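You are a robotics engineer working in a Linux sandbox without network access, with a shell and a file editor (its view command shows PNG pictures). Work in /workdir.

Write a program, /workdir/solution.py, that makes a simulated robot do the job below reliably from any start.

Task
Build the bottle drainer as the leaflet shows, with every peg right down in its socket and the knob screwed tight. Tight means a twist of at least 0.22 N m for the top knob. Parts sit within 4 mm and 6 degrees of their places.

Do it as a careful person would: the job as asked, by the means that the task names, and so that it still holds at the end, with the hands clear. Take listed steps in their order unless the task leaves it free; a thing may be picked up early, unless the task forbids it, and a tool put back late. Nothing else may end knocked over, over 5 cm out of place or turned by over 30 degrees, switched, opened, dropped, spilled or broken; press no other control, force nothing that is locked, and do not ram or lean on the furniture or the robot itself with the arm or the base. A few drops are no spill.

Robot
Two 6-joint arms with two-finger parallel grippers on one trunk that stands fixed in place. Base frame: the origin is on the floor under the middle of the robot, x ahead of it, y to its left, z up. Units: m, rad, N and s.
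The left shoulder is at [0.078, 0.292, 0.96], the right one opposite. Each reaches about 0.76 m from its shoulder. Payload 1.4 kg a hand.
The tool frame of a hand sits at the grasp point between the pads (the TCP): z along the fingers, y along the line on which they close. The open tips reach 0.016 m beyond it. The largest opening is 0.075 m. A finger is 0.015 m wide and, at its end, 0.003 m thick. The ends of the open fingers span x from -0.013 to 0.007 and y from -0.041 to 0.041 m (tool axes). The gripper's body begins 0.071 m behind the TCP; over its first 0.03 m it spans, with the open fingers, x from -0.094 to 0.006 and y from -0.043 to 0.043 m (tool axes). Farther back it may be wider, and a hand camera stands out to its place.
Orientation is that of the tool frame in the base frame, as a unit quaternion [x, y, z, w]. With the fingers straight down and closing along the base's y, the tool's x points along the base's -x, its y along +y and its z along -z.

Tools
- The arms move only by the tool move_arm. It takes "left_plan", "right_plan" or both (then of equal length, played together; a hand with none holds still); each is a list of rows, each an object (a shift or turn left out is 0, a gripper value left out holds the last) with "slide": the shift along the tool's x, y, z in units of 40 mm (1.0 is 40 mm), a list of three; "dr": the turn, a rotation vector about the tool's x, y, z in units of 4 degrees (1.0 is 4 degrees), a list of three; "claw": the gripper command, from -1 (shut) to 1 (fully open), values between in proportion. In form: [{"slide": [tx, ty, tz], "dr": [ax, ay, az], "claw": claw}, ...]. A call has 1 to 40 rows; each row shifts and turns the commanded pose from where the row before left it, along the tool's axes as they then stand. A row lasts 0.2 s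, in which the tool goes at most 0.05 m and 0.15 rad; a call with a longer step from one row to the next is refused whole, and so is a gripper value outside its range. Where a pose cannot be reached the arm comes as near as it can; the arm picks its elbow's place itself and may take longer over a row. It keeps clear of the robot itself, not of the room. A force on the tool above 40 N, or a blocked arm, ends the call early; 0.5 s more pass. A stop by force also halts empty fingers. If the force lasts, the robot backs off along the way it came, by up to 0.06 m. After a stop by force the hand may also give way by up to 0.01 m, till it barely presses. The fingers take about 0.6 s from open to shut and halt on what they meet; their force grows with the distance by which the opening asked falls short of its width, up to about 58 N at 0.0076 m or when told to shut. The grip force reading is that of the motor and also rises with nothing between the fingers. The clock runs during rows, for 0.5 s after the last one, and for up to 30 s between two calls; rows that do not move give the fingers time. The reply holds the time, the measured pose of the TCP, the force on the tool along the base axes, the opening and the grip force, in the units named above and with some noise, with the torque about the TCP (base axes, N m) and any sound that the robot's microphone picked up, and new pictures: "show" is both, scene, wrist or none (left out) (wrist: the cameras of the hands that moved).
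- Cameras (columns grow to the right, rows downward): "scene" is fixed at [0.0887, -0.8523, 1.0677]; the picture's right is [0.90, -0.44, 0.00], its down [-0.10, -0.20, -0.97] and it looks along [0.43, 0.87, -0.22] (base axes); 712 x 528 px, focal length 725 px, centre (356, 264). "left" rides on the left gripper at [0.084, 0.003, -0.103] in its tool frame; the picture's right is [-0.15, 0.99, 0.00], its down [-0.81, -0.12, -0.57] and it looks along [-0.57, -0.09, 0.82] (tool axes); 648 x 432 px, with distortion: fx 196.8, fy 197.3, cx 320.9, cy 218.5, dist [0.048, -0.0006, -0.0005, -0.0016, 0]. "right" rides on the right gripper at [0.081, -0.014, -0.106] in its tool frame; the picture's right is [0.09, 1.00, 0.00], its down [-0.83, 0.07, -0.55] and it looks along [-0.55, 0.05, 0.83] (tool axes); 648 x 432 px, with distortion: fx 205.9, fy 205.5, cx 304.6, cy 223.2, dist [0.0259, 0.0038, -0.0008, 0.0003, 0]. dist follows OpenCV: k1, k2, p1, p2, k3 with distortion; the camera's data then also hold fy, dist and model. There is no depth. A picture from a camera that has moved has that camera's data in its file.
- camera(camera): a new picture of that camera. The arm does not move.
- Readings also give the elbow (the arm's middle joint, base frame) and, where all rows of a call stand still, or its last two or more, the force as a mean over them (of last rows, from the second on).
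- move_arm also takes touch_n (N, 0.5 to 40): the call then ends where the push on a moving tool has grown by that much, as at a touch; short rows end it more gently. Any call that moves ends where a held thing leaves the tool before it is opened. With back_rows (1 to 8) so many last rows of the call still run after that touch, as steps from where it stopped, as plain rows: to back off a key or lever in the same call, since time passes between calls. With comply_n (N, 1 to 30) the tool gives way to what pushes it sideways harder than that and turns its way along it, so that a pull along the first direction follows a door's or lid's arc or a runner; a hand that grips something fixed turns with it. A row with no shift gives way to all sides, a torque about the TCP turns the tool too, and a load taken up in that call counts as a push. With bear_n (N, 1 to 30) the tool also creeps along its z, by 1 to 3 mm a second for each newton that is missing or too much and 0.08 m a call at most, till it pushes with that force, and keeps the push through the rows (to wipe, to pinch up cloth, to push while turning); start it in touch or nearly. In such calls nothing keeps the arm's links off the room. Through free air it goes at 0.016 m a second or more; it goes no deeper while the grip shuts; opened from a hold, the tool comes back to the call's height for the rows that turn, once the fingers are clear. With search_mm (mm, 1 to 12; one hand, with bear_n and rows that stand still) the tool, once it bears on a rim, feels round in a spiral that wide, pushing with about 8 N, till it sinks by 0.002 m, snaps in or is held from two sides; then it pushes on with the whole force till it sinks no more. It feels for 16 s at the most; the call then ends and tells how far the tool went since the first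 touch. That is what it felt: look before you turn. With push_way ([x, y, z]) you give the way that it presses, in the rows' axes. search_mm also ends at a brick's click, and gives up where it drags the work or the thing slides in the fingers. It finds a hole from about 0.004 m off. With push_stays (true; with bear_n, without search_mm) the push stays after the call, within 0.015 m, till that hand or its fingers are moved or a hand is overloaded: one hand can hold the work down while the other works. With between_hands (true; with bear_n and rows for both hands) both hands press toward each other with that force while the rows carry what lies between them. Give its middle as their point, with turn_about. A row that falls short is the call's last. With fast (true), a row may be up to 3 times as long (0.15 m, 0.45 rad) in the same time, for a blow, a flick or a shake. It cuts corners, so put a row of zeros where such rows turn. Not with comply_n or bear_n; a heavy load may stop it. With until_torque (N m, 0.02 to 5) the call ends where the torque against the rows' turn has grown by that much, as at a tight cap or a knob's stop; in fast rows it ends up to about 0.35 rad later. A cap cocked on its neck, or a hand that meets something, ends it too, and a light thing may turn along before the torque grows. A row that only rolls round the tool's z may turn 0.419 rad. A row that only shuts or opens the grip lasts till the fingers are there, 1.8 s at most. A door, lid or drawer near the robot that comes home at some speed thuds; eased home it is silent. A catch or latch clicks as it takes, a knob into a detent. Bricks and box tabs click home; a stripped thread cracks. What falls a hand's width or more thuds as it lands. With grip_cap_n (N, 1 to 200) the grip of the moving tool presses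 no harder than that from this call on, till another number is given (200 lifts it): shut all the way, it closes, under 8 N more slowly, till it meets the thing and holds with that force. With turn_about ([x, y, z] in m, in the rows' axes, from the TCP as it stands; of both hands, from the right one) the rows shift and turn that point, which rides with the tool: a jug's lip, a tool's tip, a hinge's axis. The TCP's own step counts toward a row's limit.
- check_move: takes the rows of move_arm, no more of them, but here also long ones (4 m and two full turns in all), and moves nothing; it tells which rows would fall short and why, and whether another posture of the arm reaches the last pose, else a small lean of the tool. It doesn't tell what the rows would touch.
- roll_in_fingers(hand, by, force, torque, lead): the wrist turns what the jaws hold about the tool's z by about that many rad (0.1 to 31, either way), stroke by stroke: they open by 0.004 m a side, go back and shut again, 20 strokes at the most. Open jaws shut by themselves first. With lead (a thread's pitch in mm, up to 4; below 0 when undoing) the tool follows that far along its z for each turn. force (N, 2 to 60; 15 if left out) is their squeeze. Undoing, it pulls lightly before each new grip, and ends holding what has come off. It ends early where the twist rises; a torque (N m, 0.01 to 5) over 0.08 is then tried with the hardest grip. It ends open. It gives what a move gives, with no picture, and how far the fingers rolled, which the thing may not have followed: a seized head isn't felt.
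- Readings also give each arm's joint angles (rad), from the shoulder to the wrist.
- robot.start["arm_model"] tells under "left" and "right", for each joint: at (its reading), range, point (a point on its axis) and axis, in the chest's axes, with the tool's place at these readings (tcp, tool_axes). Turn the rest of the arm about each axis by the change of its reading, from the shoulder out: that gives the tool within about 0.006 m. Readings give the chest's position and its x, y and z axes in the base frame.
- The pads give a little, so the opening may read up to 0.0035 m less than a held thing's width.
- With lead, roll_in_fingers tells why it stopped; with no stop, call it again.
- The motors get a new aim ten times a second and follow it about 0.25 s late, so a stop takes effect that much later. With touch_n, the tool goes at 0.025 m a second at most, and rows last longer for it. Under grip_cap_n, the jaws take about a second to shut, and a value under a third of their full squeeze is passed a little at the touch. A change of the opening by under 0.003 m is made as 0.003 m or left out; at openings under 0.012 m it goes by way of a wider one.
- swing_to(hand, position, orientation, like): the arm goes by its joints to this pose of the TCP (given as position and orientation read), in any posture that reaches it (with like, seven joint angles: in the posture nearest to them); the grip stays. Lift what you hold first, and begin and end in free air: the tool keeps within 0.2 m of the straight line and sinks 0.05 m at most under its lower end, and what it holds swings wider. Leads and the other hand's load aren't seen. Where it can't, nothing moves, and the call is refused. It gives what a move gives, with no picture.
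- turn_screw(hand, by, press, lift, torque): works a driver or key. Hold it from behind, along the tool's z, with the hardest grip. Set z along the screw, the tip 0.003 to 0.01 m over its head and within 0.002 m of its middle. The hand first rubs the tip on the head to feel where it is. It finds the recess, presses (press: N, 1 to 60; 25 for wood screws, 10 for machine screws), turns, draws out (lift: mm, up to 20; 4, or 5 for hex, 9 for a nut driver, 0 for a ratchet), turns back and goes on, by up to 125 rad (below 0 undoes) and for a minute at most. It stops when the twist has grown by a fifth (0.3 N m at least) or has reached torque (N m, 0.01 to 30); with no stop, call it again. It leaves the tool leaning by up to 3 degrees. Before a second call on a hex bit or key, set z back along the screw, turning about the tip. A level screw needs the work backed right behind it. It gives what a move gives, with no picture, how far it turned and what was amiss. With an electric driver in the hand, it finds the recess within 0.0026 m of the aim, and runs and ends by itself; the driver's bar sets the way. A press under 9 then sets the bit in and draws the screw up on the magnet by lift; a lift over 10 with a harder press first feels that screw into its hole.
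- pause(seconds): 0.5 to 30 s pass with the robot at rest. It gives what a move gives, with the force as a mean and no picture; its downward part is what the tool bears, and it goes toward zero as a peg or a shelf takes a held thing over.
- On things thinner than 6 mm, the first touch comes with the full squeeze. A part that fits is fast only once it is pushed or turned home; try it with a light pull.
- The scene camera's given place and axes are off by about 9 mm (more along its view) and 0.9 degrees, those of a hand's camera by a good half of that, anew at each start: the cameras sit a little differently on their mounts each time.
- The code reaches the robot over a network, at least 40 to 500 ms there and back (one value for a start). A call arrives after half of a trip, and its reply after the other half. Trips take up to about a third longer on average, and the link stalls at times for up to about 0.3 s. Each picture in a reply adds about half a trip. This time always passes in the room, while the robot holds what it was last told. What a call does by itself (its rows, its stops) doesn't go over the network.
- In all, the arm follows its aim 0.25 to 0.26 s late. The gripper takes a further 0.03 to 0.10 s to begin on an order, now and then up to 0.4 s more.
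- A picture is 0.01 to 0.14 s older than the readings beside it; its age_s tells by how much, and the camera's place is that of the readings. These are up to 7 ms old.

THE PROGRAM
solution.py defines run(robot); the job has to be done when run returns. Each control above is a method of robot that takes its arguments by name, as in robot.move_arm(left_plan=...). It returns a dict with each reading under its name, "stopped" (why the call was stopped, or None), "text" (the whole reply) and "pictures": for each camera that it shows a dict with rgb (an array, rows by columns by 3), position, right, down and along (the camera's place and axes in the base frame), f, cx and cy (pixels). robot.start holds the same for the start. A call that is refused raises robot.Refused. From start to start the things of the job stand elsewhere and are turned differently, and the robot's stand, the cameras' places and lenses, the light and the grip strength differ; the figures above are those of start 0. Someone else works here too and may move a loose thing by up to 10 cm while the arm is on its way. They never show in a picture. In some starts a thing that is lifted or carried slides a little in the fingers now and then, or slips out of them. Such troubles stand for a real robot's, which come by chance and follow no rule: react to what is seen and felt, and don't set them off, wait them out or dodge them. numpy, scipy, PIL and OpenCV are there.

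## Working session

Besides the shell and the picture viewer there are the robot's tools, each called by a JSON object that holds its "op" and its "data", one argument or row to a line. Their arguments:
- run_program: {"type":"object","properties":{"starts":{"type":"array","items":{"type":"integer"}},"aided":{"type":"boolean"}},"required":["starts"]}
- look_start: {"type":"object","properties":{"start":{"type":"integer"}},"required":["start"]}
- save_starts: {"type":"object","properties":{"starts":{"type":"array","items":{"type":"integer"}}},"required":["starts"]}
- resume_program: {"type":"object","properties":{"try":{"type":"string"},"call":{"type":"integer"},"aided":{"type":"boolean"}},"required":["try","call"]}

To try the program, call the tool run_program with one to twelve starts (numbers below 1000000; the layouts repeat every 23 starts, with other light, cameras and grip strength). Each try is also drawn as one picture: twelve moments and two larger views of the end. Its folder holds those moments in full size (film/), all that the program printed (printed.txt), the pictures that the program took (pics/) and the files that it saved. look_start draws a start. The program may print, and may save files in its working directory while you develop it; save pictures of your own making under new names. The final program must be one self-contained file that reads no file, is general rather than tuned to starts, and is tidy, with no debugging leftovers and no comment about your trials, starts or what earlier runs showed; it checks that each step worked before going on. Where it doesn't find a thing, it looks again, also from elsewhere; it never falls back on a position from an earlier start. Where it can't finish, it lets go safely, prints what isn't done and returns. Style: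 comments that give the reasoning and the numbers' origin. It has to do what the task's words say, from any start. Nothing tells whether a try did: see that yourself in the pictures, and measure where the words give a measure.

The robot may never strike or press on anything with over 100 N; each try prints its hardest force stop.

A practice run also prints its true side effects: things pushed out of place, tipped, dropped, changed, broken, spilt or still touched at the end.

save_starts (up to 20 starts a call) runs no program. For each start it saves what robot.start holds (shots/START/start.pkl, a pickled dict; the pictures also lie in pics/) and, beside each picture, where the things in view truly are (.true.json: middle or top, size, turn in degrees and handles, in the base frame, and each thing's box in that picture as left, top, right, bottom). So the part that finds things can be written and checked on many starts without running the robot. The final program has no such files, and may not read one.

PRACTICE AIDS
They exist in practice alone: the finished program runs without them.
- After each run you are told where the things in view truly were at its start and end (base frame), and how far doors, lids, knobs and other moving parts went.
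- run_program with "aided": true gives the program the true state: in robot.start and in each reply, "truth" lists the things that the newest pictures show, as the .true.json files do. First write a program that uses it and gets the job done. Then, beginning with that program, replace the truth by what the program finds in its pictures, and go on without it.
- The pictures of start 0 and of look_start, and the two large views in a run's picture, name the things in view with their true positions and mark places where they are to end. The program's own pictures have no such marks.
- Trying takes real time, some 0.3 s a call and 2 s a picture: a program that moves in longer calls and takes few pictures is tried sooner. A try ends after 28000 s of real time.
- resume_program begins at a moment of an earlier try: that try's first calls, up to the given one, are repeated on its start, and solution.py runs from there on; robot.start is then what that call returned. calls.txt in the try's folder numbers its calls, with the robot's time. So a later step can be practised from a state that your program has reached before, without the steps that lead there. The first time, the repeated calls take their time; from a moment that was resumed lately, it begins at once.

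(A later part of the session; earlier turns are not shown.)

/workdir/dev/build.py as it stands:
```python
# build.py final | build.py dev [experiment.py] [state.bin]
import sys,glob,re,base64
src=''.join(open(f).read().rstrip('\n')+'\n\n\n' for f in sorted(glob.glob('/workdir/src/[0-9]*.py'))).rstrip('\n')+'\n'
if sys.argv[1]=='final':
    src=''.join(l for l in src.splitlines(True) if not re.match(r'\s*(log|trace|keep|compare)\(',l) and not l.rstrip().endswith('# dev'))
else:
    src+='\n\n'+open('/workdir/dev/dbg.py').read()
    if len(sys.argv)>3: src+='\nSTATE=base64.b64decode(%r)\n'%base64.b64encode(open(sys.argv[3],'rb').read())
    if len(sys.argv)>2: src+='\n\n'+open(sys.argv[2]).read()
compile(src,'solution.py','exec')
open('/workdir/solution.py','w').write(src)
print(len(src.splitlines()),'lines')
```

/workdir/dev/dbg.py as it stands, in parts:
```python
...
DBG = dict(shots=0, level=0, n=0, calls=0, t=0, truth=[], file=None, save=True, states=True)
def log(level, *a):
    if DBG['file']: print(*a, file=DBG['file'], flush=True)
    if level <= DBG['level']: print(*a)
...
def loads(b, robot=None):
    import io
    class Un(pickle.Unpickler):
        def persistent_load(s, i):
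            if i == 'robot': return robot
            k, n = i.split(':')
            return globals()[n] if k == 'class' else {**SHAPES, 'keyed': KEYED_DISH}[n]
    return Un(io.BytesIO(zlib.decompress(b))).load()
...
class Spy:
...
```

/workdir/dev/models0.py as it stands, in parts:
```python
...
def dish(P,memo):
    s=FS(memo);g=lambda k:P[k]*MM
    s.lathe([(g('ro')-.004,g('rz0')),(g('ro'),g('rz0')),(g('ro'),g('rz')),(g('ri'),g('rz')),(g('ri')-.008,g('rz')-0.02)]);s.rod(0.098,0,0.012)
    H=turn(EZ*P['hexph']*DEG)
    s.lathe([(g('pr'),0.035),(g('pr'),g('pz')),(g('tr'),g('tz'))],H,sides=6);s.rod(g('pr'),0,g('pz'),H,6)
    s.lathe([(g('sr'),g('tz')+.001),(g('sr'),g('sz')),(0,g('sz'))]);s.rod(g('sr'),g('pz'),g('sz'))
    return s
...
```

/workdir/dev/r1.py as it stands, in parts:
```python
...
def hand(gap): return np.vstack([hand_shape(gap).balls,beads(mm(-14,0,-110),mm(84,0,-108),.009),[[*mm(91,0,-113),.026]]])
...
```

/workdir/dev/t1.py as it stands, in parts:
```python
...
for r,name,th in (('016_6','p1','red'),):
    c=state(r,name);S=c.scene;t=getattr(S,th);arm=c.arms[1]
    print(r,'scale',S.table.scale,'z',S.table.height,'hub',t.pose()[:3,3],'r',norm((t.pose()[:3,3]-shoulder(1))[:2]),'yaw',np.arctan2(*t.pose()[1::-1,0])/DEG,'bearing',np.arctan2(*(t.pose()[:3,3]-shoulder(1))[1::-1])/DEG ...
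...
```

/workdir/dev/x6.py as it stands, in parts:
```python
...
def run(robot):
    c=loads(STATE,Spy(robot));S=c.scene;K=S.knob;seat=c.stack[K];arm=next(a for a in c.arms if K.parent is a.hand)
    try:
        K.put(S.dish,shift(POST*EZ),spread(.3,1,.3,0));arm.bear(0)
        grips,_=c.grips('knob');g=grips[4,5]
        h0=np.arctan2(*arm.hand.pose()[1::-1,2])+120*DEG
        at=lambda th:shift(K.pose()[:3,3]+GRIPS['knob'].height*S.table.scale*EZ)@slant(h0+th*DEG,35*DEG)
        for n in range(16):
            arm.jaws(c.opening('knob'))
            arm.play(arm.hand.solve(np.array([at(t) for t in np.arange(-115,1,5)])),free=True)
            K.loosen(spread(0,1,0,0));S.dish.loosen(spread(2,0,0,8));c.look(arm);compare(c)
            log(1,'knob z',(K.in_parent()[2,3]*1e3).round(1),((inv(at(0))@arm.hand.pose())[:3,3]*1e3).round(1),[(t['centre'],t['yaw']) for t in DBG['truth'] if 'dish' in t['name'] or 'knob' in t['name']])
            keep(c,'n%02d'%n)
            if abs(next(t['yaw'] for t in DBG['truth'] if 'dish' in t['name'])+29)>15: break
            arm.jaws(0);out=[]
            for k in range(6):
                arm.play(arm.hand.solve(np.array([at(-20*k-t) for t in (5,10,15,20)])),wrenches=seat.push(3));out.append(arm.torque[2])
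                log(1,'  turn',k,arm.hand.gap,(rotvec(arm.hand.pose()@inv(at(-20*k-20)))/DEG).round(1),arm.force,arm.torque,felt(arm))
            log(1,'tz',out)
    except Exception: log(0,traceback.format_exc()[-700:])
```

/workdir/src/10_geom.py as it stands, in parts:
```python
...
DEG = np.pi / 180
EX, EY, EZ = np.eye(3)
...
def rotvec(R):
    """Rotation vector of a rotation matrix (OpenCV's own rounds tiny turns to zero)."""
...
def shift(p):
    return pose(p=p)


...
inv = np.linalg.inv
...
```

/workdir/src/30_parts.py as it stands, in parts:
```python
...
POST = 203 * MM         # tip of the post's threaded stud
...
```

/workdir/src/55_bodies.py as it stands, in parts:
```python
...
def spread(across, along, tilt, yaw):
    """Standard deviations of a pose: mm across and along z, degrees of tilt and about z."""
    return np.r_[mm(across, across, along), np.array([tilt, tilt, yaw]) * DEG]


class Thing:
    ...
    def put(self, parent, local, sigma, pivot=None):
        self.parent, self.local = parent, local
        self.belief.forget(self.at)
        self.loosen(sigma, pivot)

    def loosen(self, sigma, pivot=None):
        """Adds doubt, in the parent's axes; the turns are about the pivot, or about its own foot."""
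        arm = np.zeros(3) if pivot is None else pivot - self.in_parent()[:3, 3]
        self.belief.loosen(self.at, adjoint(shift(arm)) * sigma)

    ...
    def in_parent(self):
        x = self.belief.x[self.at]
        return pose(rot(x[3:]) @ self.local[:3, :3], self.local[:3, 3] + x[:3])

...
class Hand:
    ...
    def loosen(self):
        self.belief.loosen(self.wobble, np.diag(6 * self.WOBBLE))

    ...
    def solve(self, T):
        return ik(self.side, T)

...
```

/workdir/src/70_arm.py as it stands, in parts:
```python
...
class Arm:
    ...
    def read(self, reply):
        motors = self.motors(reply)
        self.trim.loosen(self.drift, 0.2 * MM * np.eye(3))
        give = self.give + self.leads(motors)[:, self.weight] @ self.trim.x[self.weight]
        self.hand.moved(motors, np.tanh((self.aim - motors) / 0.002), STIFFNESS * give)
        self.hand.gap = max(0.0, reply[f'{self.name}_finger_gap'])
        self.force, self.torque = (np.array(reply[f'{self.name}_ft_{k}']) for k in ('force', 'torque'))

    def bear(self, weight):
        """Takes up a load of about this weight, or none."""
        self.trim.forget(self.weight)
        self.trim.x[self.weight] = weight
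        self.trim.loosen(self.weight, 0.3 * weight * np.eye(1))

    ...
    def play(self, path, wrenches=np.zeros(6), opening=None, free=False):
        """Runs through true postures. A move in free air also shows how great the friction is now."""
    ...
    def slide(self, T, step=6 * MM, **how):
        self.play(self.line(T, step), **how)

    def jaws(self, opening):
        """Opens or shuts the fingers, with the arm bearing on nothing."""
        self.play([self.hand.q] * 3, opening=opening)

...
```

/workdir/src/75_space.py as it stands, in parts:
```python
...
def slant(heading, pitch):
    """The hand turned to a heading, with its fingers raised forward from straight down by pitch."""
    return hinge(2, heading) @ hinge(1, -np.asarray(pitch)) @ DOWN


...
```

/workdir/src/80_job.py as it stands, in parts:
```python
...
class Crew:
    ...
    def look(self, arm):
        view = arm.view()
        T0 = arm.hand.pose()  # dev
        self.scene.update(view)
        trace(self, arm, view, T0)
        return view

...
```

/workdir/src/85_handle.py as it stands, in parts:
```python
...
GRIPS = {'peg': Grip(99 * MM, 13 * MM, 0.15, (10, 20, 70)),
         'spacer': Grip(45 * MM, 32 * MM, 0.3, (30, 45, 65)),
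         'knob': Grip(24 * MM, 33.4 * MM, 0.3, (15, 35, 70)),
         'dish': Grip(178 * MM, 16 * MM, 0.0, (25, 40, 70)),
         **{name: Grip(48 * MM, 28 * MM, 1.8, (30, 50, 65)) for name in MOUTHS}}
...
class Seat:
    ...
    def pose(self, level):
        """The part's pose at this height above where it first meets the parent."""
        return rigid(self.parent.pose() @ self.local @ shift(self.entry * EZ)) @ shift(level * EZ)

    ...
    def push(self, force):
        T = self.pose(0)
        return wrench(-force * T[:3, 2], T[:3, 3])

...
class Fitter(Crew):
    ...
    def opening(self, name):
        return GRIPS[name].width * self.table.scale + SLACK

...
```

```bash
cd /workdir && grep -E "^knob|^tz|>>" runs/018_start3/dbg.txt | sed 's/np.float64//g' | cut -c1-200; tail -32 runs/018_start3/dbg.txt | grep -v -E "LAG|cand"| sed 's/  */ /g' | cut -c1-170
```

```text
knob z 203.7 [-0.   0.3  1.6] [([0.462, -0.093, 0.822], -29.0)]
tz [(0.05), (0.04), (0.07), (0.06), (0.09), (0.07)]
knob z 203.4 [-0.   1.4  0.9] [([0.462, -0.093, 0.822], -29.0)]
tz [(0.02), (0.07), (0.06), (0.03), (0.04), (0.09)]
knob z 203.0 [1.3 0.6 0.4] [([0.462, -0.093, 0.822], -29.0)]
tz [(0.05), (0.08), (0.07), (0.09), (0.08), (0.05)]
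knob z 202.8 [0.9 1.6 1.6] [([0.462, -0.093, 0.822], -29.0)]
tz [(0.08), (0.04), (0.08), (0.06), (0.04), (0.01)]
knob z 202.4 [0.9 0.9 0.5] [([0.462, -0.093, 0.822], -29.0)]
tz [(0.03), (0.04), (0.04), (0.1), (0.04), (0.05)]
knob z 202.0 [ 1.2  0.  -0.6] [([0.462, -0.093, 0.822], -29.0)]
tz [(0.06), (0.13), (0.06), (0.09), (0.07), (0.06)]
knob z 201.6 [ 2.2  0.2 -0.1] [([0.462, -0.093, 0.822], -29.0)]
tz [(0.07), (0.06), (0.06), (0.04), (0.07), (0.03)]
knob z 201.2 [ 0.1 -0.6 -1.7] [([0.462, -0.093, 0.822], -29.0)]
tz [(0.04), (0.05), (0.01), (0.12), (0.04), (0.02)]
knob z 200.8 [ 1.4 -0.6 -0.5] [([0.462, -0.093, 0.822], -29.0)]
tz [(0.0), (0.04), (0.07), (0.11), (0.05), (0.04)]
knob z 200.3 [ 2.1  0.2 -1.7] [([0.462, -0.093, 0.822], -29.0)]
tz [(0.09), (0.04), (0.04), (0.07), (0.03), (0.04)]
knob z 200.0 [ 2.2 -0.2 -1.3] [([0.462, -0.093, 0.822], -29.0)]
tz [(0.1), (0.05), (0.07), (0.09), (0.04), (0.05)]
knob z 199.1 [ 2.   0.  -1.3] [([0.462, -0.093, 0.822], -29.0)]
tz [(0.04), (0.04), (0.05), (0.08), (0.04), (0.07)]
knob z 199.1 [ 1.6 -1.2 -1.6] [([0.462, -0.093, 0.822], -29.0)]
tz [(0.02), (0.03), (0.06), (0.03), (0.04), (0.0)]
knob z 198.7 [ 2.5 -0.6 -1.1] [([0.462, -0.093, 0.822], -29.0)]
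tz [(0.08), (0.1), (0.1), (0.09), (0.07), (0.03)]
knob z 198.3 [ 0.8 -0.8 -2.2] [([0.462, -0.093, 0.822], -29.0)]
tz [(0.05), (0.08), (0.09), (0.03), (0.04), (0.02)]
knob z 197.9 [ 2.9 -1.3 -2. ] [([0.462, -0.093, 0.822], -29.0)]
tz [(0.06), (0.06), (0.01), (0.08), (0.01), (0.11)]
P14 c133 t557 right [-0.2 0.4 0.1] dis 0.70/857 gre 0.66/320 red 0.70/370 spa 0.86/26 kno 0.57/62 rac 0.82/31 z 0.7244 s 0.990
 vs truth dis [-0.3 -2.7 2.9] 0.2; gre [ 0.4 -2.6 2.9] -0.0; red [ 0.4 -2.1 2.9] 0.2; spa [-0.4 -2.4 3.3]
knob z 198.7 [ 2.5 -0.6 -1.1] [([0.462, -0.093, 0.822], -29.0)]
 turn 0 0.0343 [-0.1 0.5 0.3] [2.9 0.1 4.1] [-0.04 -0.01 0.08] [11 7 8 5 29 21]
 turn 1 0.0343 [-0. 0.5 0.4] [4.1 1.3 4.3] [-0.03 0.14 0.1 ] [ 9 12 5 16 24 16]
 turn 2 0.0343 [0.2 0.9 0.6] [0.8 1.1 3.8] [-0.08 0. 0.1 ] [11 11 9 13 28 16]
 turn 3 0.0343 [0.5 1. 0.3] [-4.1 -1.5 3. ] [0.02 0.02 0.09] [ 8 43 -18 36 22 7]
 turn 4 0.0343 [0.7 1.2 0.1] [-3.6 -2.5 1.6] [ 0.21 -0.12 0.07] [ 7 40 -13 27 19 2]
 turn 5 0.0343 [1.2 0.8 0.2] [-3.6 -1.3 2.7] [ 0.12 -0.08 0.03] [ 8 48 -29 37 19 8]
tz [np.float64(0.08), np.float64(0.1), np.float64(0.1), np.float64(0.09), np.float64(0.07), np.float64(0.03)]
P15 c143 t578 right [-0.1 0.1 0. ] dis 0.69/854 gre 0.67/318 red 0.69/370 spa 0.83/26 kno 0.51/63 rac 0.80/32 z 0.7244 s 0.990
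 vs truth dis [-0.3 -2.9 2.9] 0.1; gre [ 0.4 -2.9 2.9] -0.1; red [ 0.4 -2.3 2.9] 0.1; spa [-0.4 -2.6 3.2]
knob z 198.3 [ 0.8 -0.8 -2.2] [([0.462, -0.093, 0.822], -29.0)]
 turn 0 0.0345 [0.2 0.3 0.1] [2. 0.4 4.1] [-0.01 0. 0.05] [11 12 8 8 30 16]
 turn 1 0.0345 [0.3 0.2 0.7] [2.8 1.7 3.5] [-0.08 0.01 0.08] [12 15 6 16 32 23]
 turn 2 0.0345 [0.4 0.3 0.6] [0.3 0. 3.8] [ 0.09 -0.05 0.09] [ 7 19 3 24 24 15]
 turn 3 0.0345 [0.4 0.6 0.5] [-4.4 -0.9 3.3] [ 0.02 -0.03 0.03] [ 9 44 -14 36 21 14]
 turn 4 0.0345 [0.7 0.7 0.4] [-2.9 -0.9 2.3] [ 0.04 -0.05 0.04] [ 7 45 -15 33 17 9]
 turn 5 0.0345 [ 1. 0.8 -0.3] [-4.3 -2.2 2.5] [ 0.24 -0.14 0.02] [ 8 42 -12 21 13 0]
tz [np.float64(0.05), np.float64(0.08), np.float64(0.09), np.float64(0.03), np.float64(0.04), np.float64(0.02)]
P16 c153 t598 right [-0.2 0.2 -0. ] dis 0.70/863 gre 0.66/323 red 0.69/371 spa 0.85/26 kno 0.60/62 rac 0.76/33 z 0.7244 s 0.990
 vs truth dis [-0.2 -2.9 2.9] 0.2; gre [ 0.4 -2.8 2.9] -0.0; red [ 0.5 -2.2 2.9] 0.1; spa [-0.4 -2.5 3.2]
knob z 197.9 [ 2.9 -1.3 -2. ] [([0.462, -0.093, 0.822], -29.0)]
 turn 0 0.0343 [-0.1 0.7 0.4] [-0.1 -0.2 2.9] [ 0. -0.23 0.06] [14 6 14 -3 32 25]
 turn 1 0.0341 [0. 0.7 0.4] [1. 0.2 4.2] [ 0. -0.11 0.06] [14 13 8 8 30 21]
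 turn 2 0.0343 [0.2 0.8 0.4] [-0.4 0.1 3.4] [ 0. -0.1 0.01] [13 15 5 14 26 16]
 turn 3 0.0343 [0.5 0.8 0.2] [-3.5 -1.7 2.9] [ 0.06 -0.02 0.08] [ 10 47 -22 39 21 9]
 turn 4 0.0343 [0.7 1.2 0.2] [-4.1 -1.7 3.2] [ 0.1 -0.07 0.01] [ 10 43 -16 28 21 7]
 turn 5 0.0343 [1. 0.9 0.3] [-6.5 -3. 1.2] [ 0.32 -0.46 0.11] [ 6 48 -26 33 17 9]
tz [np.float64(0.06), np.float64(0.06), np.float64(0.01), np.float64(0.08), np.float64(0.01), np.float64(0.11)]
```

```bash
cd /workdir && python - <<'E'
s=open('dev/x6.py').read()
s=s.replace("arm=next(a for a in c.arms if K.parent is a.hand)","arm=c.arms[1]").replace("        K.put(S.dish,shift(POST*EZ),spread(.3,1,.3,0));arm.bear(0)\n","").replace("+120*DEG","")
s=s.replace("            arm.jaws(c.opening('knob'))\n            arm.play(","            if n: arm.jaws(c.opening('knob'))\n            if n: arm.play(").replace("abs(next(t['yaw'] for t in DBG['truth'] if 'dish' in t['name'])+29)>15: break","done: break\n            done=abs(next(t['yaw'] for t in DBG['truth'] if 'dish' in t['name'])+29)>15").replace("        for n in range(16):","        done=0\n        for n in range(10):")
open('dev/x6.py','w').write(s)
E
python dev/build.py dev dev/x6.py runs/018_start3/s_n15*.bin; ls runs/018_start3/s_n15*
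```

```text
1878 lines
runs/018_start3/s_n15_c153.bin
```

{"op": "resume_program", "data": {
  "try": "018_start3",
  "call": 267,
  "aided": true
}}

```text
start 3: the program ran to its end; ended at 724 s after 61 calls; force stops 0; side effects: the hand isn't clear of bt knob; picture: runs/019_start3/film.png
truly, at the start (base frame, m): drip dish middle [0.462, -0.093, 0.822], turned -29.0 degrees; green hub middle [0.539, 0.405, 0.749], turned 17.0 degrees; red hub middle [0.695, -0.3, 0.749], turned 17.0 degrees; drainer peg middle [0.435, 0.206, 0.784], turned 72.0 degrees; drainer peg middle [0.481, 0.224, 0.784], turned 140.0 degrees; drainer peg middle [0.452, 0.164, 0.784], turned 176.0 degrees; drainer peg middle [0.498, 0.183, 0.784], turned 176.0 degrees; drainer peg middle [0.469, 0.123, 0.784], turned 138.0 degrees; drainer peg middle [0.514, 0.141, 0.784], turned -71.0 degrees; drainer peg middle [0.435, -0.316, 0.784], turned 149.0 degrees; drainer peg middle [0.469, -0.28, 0.784], turned 38.0 degrees; drainer peg middle [0.468, -0.347, 0.784], turned 172.0 degrees; drainer peg middle [0.502, -0.311, 0.784], turned -96.0 degrees; drainer peg middle [0.5, -0.378, 0.784], turned 8.0 degrees; drainer peg middle [0.534, -0.342, 0.784], turned 86.0 degrees; wooden spacer middle [0.62, 0.268, 0.749], turned -124.0 degrees
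truly, at the end (base frame, m): drip dish middle [0.466, -0.081, 0.822], turned -152.0 degrees; green hub middle [0.466, -0.08, 0.779], turned -152.0 degrees; red hub middle [0.466, -0.08, 0.888], turned -92.0 degrees; drainer peg middle [0.435, 0.206, 0.784], turned 72.0 degrees; drainer peg middle [0.481, 0.224, 0.784], turned 140.0 degrees; drainer peg middle [0.452, 0.164, 0.784], turned 176.0 degrees; drainer peg middle [0.498, 0.183, 0.784], turned 176.0 degrees; drainer peg middle [0.469, 0.123, 0.784], turned 138.0 degrees; drainer peg middle [0.514, 0.141, 0.784], turned -71.0 degrees; drainer peg middle [0.435, -0.316, 0.784], turned 149.0 degrees; drainer peg middle [0.469, -0.28, 0.784], turned 38.0 degrees; drainer peg middle [0.468, -0.347, 0.784], turned 172.0 degrees; drainer peg middle [0.502, -0.311, 0.784], turned -96.0 degrees; drainer peg middle [0.5, -0.378, 0.784], turned 8.0 degrees; drainer peg middle [0.534, -0.342, 0.784], turned 86.0 degrees; wooden spacer middle [0.466, -0.08, 0.833], turned 68.0 degrees
```

```bash
cd /workdir && grep -E "^knob|^tz|>>" runs/019_start3/dbg.txt | sed 's/np.float64//g' | cut -c1-200; grep -v -E "LAG|cand|^tz" runs/019_start3/dbg.txt | tail -32 | sed 's/  */ /g' | cut -c1-170
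```

```text
knob z 197.9 [ 2.9 -1.4 -2. ] [([0.462, -0.093, 0.822], -29.0)]
tz [(0.05), (0.06), (0.02), (0.02), (0.03), (0.02)]
knob z 197.5 [ 2.1 -0.7 -2.5] [([0.462, -0.093, 0.822], -29.0)]
tz [(0.07), (0.04), (0.06), (0.08), (0.03), (0.04)]
knob z 197.2 [ 1.8  0.8 -0.6] [([0.462, -0.093, 0.822], -29.0)]
tz [(0.01), (0.06), (0.03), (0.05), (-0.05), (-0.04)]
knob z 196.7 [ 3.  -1.1 -1. ] [([0.462, -0.093, 0.822], -29.0)]
tz [(0.05), (0.04), (0.0), (0.08), (0.07), (0.1)]
knob z 196.3 [ 2.4 -1.6 -2.8] [([0.462, -0.093, 0.822], -29.0)]
tz [(0.07), (0.08), (0.12), (0.42), (0.92), (0.62)]
knob z 196.2 [ 7.  -2.7 -4.9] [([0.459, -0.087, 0.822], -48.0)]
tz [(0.62), (0.85), (0.65), (0.87), (0.68), (0.76)]
knob z 195.9 [ 7.7  5.6 -6.7] [([0.466, -0.081, 0.822], -152.0)]
 turn 4 0.0345 [0.5 1. 0.7] [-2.2 0. 3.6] [-0.01 0.01 -0.05] [ 9 47 -24 36 21 18]
 turn 5 0.0345 [0.9 0.8 0.3] [-3.8 -0.5 1. ] [ 0.03 -0.13 -0.04] [ 6 49 -29 34 14 9]
P4 c31 t661 right [0.1 0.2 0.1] dis 0.70/864 gre 0.66/324 red 0.70/371 spa 0.89/26 kno 0.49/62 rac 0.77/32 z 0.7244 s 0.990
 vs truth dis [-0. -3.1 2.8] 0.1; gre [-0.3 -3. 2.9] -0.1; red [-0.3 -2.5 2.9] 0.1; spa [-0.2 -2.8 3.2]
knob z 196.7 [ 3. -1.1 -1. ] [([0.462, -0.093, 0.822], -29.0)]
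 turn 0 0.0341 [0.1 0.3 0. ] [2.4 0.8 3.9] [-0.07 -0.02 0.05] [ 15 17 -10 19 30 18]
 turn 1 0.0341 [-0. 0.7 0.8] [1.7 0.5 2.6] [-0.04 -0.12 0.04] [15 13 2 11 34 29]
 turn 2 0.0341 [0.3 1. 0.4] [0.6 0.6 3.2] [-0.06 -0.09 0. ] [14 16 0 17 29 15]
 turn 3 0.0341 [0.6 1.3 0.3] [-2.1 -1.5 2.6] [ 0.03 -0.01 0.08] [ 12 45 -23 35 28 9]
 turn 4 0.0341 [1. 1.2 0.4] [-3.3 -1. 2.3] [ 0.12 -0.02 0.07] [ 10 48 -28 38 26 8]
 turn 5 0.0341 [ 1.4 0.9 -0. ] [-4. -2.6 1.2] [ 0.15 -0.27 0.1 ] [ 10 52 -37 40 23 5]
P5 c41 t682 right [0.1 0.2 0.1] dis 0.70/863 gre 0.67/323 red 0.69/372 spa 0.88/26 kno 0.57/62 rac 0.75/33 z 0.7244 s 0.990
 vs truth dis [-0.2 -2.9 2.8] 0.1; gre [-0.5 -2.8 2.9] -0.1; red [-0.5 -2.3 2.9] 0.1; spa [-0.3 -2.6 3.2]
knob z 196.3 [ 2.4 -1.6 -2.8] [([0.462, -0.093, 0.822], -29.0)]
 turn 0 0.0345 [0.1 0.5 0.3] [0.7 0.8 3.1] [0. 0.02 0.07] [18 17 -4 7 34 25]
 turn 1 0.0345 [-0. 0.7 0.6] [-0.2 0.9 4.1] [ 0. -0.15 0.08] [16 18 1 9 32 25]
 turn 2 0.0345 [0.2 0.9 1. ] [0.2 0.5 5.1] [0. 0.03 0.12] [15 22 -3 16 34 26]
 turn 3 0.0345 [0.4 1.3 2.8] [-2.8 -3.1 2.4] [ 0.19 -0.01 0.42] [ 15 52 -25 37 51 50]
 turn 4 0.0345 [0.7 2.3 4.8] [-2. -2.4 0.7] [0.38 0.02 0.92] [ 15 54 -26 38 68 83]
 turn 5 0.0345 [1.1 2.1 4.2] [-2.5 0.1 1.8] [-0.1 0.1 0.62] [ 3 57 -35 50 48 76]
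P6 c51 t702 right [ 0.2 -0.1 0. ] dis 0.69/839 gre 0.67/328 red 0.68/350 spa 0.78/27 kno 0.51/46 rac 0.71/28 z 0.7244 s 0.990
 vs truth dis [ 0.7 -2.8 2.8] 0.5; gre [ 0.4 -2.6 2.9] -0.7; red [ 0.3 -3.1 2.9] -0.5; spa [ 0.4 -3.4 3.2]
knob z 196.2 [ 7. -2.7 -4.9] [([0.459, -0.087, 0.822], -48.0)]
 turn 0 0.0343 [-0.3 -0.2 3.8] [1.3 0.1 3.9] [-0.07 -0.23 0.62] [ 12 11 5 -12 47 88]
 turn 1 0.0343 [-0.1 -0.2 5.8] [-0.9 -0.5 2.9] [-0.19 -0.16 0.85] [ 9 15 -1 8 70 104]
 turn 2 0.0343 [-0.2 -0.1 5.4] [ 3.2 2.7 -0.3] [-0.24 -0.12 0.65] [ 3 17 -4 31 61 87]
 turn 3 0.0345 [-0.1 0.3 6.3] [-1.6 -1.3 0.3] [-0.23 -0.09 0.87] [ 4 47 -30 68 65 100]
 turn 4 0.0345 [0.1 0.7 4. ] [-2.5 -2.1 1.5] [ 0.12 -0.06 0.68] [ 3 52 -35 65 36 71]
 turn 5 0.0345 [0.6 1. 5.1] [-1.3 0.8 2.8] [-0.2 0.07 0.76] [ 2 52 -38 79 36 97]
P7 c61 t723 right [-0. 0. -0.4] dis 0.70/856 gre 0.69/329 red 0.68/367 spa 0.85/27 kno 0.51/47 z 0.7244 s 0.990
 vs truth dis [ 0.7 -2.1 2.8] -0.2; gre [ 0.4 -3. 2.9] -0.4; red [ 0.4 -3.5 2.9] -0.2; spa [ 0.5 -3.7 3.3]
knob z 195.9 [ 7.7 5.6 -6.7] [([0.466, -0.081, 0.822], -152.0)]
```

```bash
cd /workdir && cat > dev/x6.py <<'E'
def felt(a):
    return ((a.aim-a.hand.motors)*1e3).round().astype(int)
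def run(robot):
    c=loads(STATE,Spy(robot));S=c.scene;K=S.knob;seat=c.stack[K];arm=c.arms[1]
    try:
        h0=np.arctan2(*arm.hand.pose()[1::-1,2])
        at=lambda th:shift(K.pose()[:3,3]+GRIPS['knob'].height*S.table.scale*EZ)@slant(h0+th*DEG,35*DEG)
        for n,(f,tq) in enumerate([(-5,.4),(-5,.4),(-9,.2),(-13,0),(10,1.2),(22,1.8)]):
            arm.slide(at(0));arm.jaws(0);out=[];log(1,'press',f)
            for k in range(4):
                arm.play(arm.hand.solve(np.array([at(-30*k-t) for t in (5,10,15,20,25,30)])),wrenches=seat.push(f)-[0,0,0,0,0,tq])
                log(1,'  turn',k,arm.hand.gap,((arm.hand.pose()-at(-30*k-30))[:3,3]*1e3).round(1),(rotvec(arm.hand.pose()@inv(at(-30*k-30)))/DEG).round(1),arm.force,arm.torque,felt(arm))
            arm.jaws(0);arm.jaws(c.opening('knob'))
            S.dish.loosen(spread(6,0,0,8));c.look(arm)
            arm.play(arm.hand.solve(np.array([at(t) for t in np.arange(-115,1,5)])),free=True)
            c.look(arm)
            log(1,'knob z',(K.in_parent()[2,3]*1e3).round(1),(S.dish.pose()[:2,3]*1e3).round(1),[(t['centre'],t['yaw']) for t in DBG['truth'] if 'dish' in t['name'] or 'knob' in t['name']])
    except Exception: log(0,traceback.format_exc()[-700:])
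E
python dev/build.py dev dev/x6.py runs/019_start3/s_n06*.bin
```

```text
1873 lines
```

{"op": "resume_program", "data": {
  "try": "019_start3",
  "call": 328,
  "aided": true
}}

```text
start 3: the program ran to its end; ended at 860 s after 66 calls; force stops 0; side effects: the hand isn't clear of bt knob; picture: runs/020_start3/film.png
truly, at the start (base frame, m): drip dish middle [0.462, -0.093, 0.822], turned -29.0 degrees; green hub middle [0.539, 0.405, 0.749], turned 17.0 degrees; red hub middle [0.695, -0.3, 0.749], turned 17.0 degrees; drainer peg middle [0.435, 0.206, 0.784], turned 72.0 degrees; drainer peg middle [0.481, 0.224, 0.784], turned 140.0 degrees; drainer peg middle [0.452, 0.164, 0.784], turned 176.0 degrees; drainer peg middle [0.498, 0.183, 0.784], turned 176.0 degrees; drainer peg middle [0.469, 0.123, 0.784], turned 138.0 degrees; drainer peg middle [0.514, 0.141, 0.784], turned -71.0 degrees; drainer peg middle [0.435, -0.316, 0.784], turned 149.0 degrees; drainer peg middle [0.469, -0.28, 0.784], turned 38.0 degrees; drainer peg middle [0.468, -0.347, 0.784], turned 172.0 degrees; drainer peg middle [0.502, -0.311, 0.784], turned -96.0 degrees; drainer peg middle [0.5, -0.378, 0.784], turned 8.0 degrees; drainer peg middle [0.534, -0.342, 0.784], turned 86.0 degrees; wooden spacer middle [0.62, 0.268, 0.749], turned -124.0 degrees
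truly, at the end (base frame, m): drip dish middle [0.483, -0.07, 0.822], turned -12.0 degrees; green hub middle [0.482, -0.071, 0.779], turned -12.0 degrees; red hub middle [0.482, -0.071, 0.888], turned 48.0 degrees; drainer peg middle [0.435, 0.206, 0.784], turned 72.0 degrees; drainer peg middle [0.481, 0.224, 0.784], turned 140.0 degrees; drainer peg middle [0.452, 0.164, 0.784], turned 176.0 degrees; drainer peg middle [0.498, 0.183, 0.784], turned 176.0 degrees; drainer peg middle [0.469, 0.123, 0.784], turned 138.0 degrees; drainer peg middle [0.514, 0.141, 0.784], turned -71.0 degrees; drainer peg middle [0.435, -0.316, 0.784], turned 149.0 degrees; drainer peg middle [0.469, -0.28, 0.784], turned 38.0 degrees; drainer peg middle [0.468, -0.347, 0.784], turned 172.0 degrees; drainer peg middle [0.502, -0.311, 0.784], turned -96.0 degrees; drainer peg middle [0.5, -0.378, 0.784], turned 8.0 degrees; drainer peg middle [0.534, -0.342, 0.784], turned 86.0 degrees; wooden spacer middle [0.483, -0.071, 0.833], turned -152.0 degrees
```

```bash
cd /workdir && grep -v -E "LAG|cand|^P" runs/020_start3/dbg.txt | sed 's/  */ /g' | cut -c1-170
```

```text
press -5
 turn 0 0.0341 [-3.2 -1.4 -1.3] [0.1 0.5 1.4] [ 2.2 2.4 -3.9] [-0.14 -0.11 0.64] [ 11 -27 -40 -58 38 77]
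 turn 1 0.0341 [-1.8 1.8 -1.1] [0.3 0.5 2. ] [ 2.9 3.1 -3.7] [-0.27 -0.09 0.59] [ 8 -29 -40 -52 65 76]
 turn 2 0.0341 [-1.9 3.8 -1.5] [0.6 0.8 1.8] [-1.8 -0.7 -6.7] [-0.19 -0.02 0.54] [ 5 2 -64 -16 78 70]
 turn 3 0.0341 [-1. 4.8 -1.3] [1. 0.5 1.4] [-1.6 -1.3 -7. ] [-0.03 0.03 0.57] [ 2 14 -80 29 73 71]
knob z 195.7 [471.6 -81.6] [([0.471, -0.08, 0.822], 92.0)]
press -5
 turn 0 0.0345 [-0.8 -0.2 -0. ] [0.2 0.7 1.2] [ 2. 1.4 -4. ] [-0.1 -0.15 0.52] [ 11 -34 -29 -62 39 73]
 turn 1 0.0345 [-1.6 2.4 -0.3] [0.4 0.6 1.3] [-0.7 -0.1 -3.4] [-0.08 0.08 0.58] [ 7 -27 -42 -53 61 64]
 turn 2 0.0345 [-1.6 4.1 -0. ] [0.8 0.6 1.7] [-2.5 -0.3 -5.6] [-0.21 -0.07 0.56] [ 4 9 -72 -11 77 69]
 turn 3 0.0345 [ 0.3 5.3 -0.1] [1.1 0.6 0.9] [-3.1 -3.1 -6.1] [ 0.21 -0.05 0.65] [ 3 10 -71 18 74 62]
knob z 195.7 [474.6 -78.7] [([0.474, -0.076, 0.822], -24.0)]
press -9
 turn 0 0.0341 [-2.3 3.1 -0.2] [0.3 0.5 2. ] [ 5.3 1.7 -7.8] [0.04 0.12 0.6 ] [ 11 -60 -44 -95 20 64]
 turn 1 0.0341 [-2.9 6.7 -0.5] [0.4 0.4 2.9] [ 2.8 2.7 -9.1] [-0.09 -0.13 0.61] [ 6 -54 -54 -92 59 67]
 turn 2 0.0341 [-3.4 5.2 -1.1] [0.6 0.8 2.2] [ -1.8 -0.9 -10. ] [ 0.1 -0.03 0.51] [ 7 -13 -90 -46 80 59]
 turn 3 0.0341 [-1.1 7.3 -1.6] [1.1 0.8 1.6] [ -3.9 -3.9 -10.9] [ 0.18 -0.08 0.59] [ 6 -12 -88 6 93 56]
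knob z 195.7 [477.2 -73.3] [([0.477, -0.072, 0.822], -140.0)]
press -13
 turn 0 0.0345 [-3.5 2.4 -3.6] [-0.2 0.3 2.6] [ 3.6 0.9 -13.2] [-0.06 -0.11 0.44] [ 13 -81 -73 -122 -5 60]
 turn 1 0.0345 [-3. 4.8 -3.4] [-0.2 0.5 3.3] [ 4.3 2.2 -11.7] [-0.21 -0.06 0.49] [ 11 -81 -76 -131 45 63]
 turn 2 0.0345 [-5. 6.2 -4.1] [0. 1.5 3. ] [ -2.7 -2.6 -15.5] [-0.02 -0.05 0.42] [ 8 -45 -100 -90 86 55]
 turn 3 0.0345 [-5.5 6.6 -4.5] [0.9 1.5 2.1] [ -3. -1.6 -15.6] [0.05 0. 0.37] [ 7 -27 -124 -8 114 46]
knob z 195.7 [475.5 -68.5] [([0.475, -0.066, 0.822], 103.0)]
press 10
 turn 0 0.0343 [ 0.8 -2.7 0.3] [ 0.4 0.2 -1.2] [ 1.7 0.6 10.2] [-0.14 -0.16 0.81] [ 5 62 17 93 104 104]
 turn 1 0.0343 [ 0.1 -3.1 0.3] [ 0.5 0.2 -1.4] [0.4 1.5 9.9] [-0.16 -0.12 0.88] [ 5 66 16 109 84 98]
 turn 2 0.0343 [ 1.4 -2.2 -0.8] [ 0.5 -0. -1.4] [-0.7 -0.2 8.8] [-0.25 0.01 0.88] [ 3 93 -6 117 44 98]
 turn 3 0.0343 [ 4.7 -2. -0.5] [ 0.2 -0.4 -1. ] [-0.1 0.2 10. ] [-0.38 0.27 0.91] [ 4 91 -11 84 -11 111]
knob z 195.7 [482.2 -72.4] [([0.483, -0.07, 0.822], -12.0)]
press 22
 turn 0 0.0343 [-2.6 3.2 -4.1] [ 1.1 1.7 -2.5] [ 1.9 3.9 18.1] [-0.06 -0.07 0.98] [ -7 122 63 204 176 110]
 turn 1 0.0341 [-5.2 1.5 -6.1] [ 2.3 2.6 -4.8] [ 0.3 4.3 17.5] [-0.03 -0.08 0.73] [ -3 124 65 224 124 68]
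 turn 2 0.0345 [-2.6 2.6 -6.7] [ 1.4 1.3 -3.3] [-2.9 1. 20.3] [-0.16 -0.04 0.96] [ -9 145 53 203 45 96]
 turn 3 0.0341 [ 3.2 -1. -7.1] [ 1.2 0.1 -3.1] [-1.7 -0.4 19. ] [0.01 0.15 0.99] [ 0 149 29 134 -45 113]
knob z 195.7 [482.2 -72.3] [([0.483, -0.07, 0.822], -12.0)]
```

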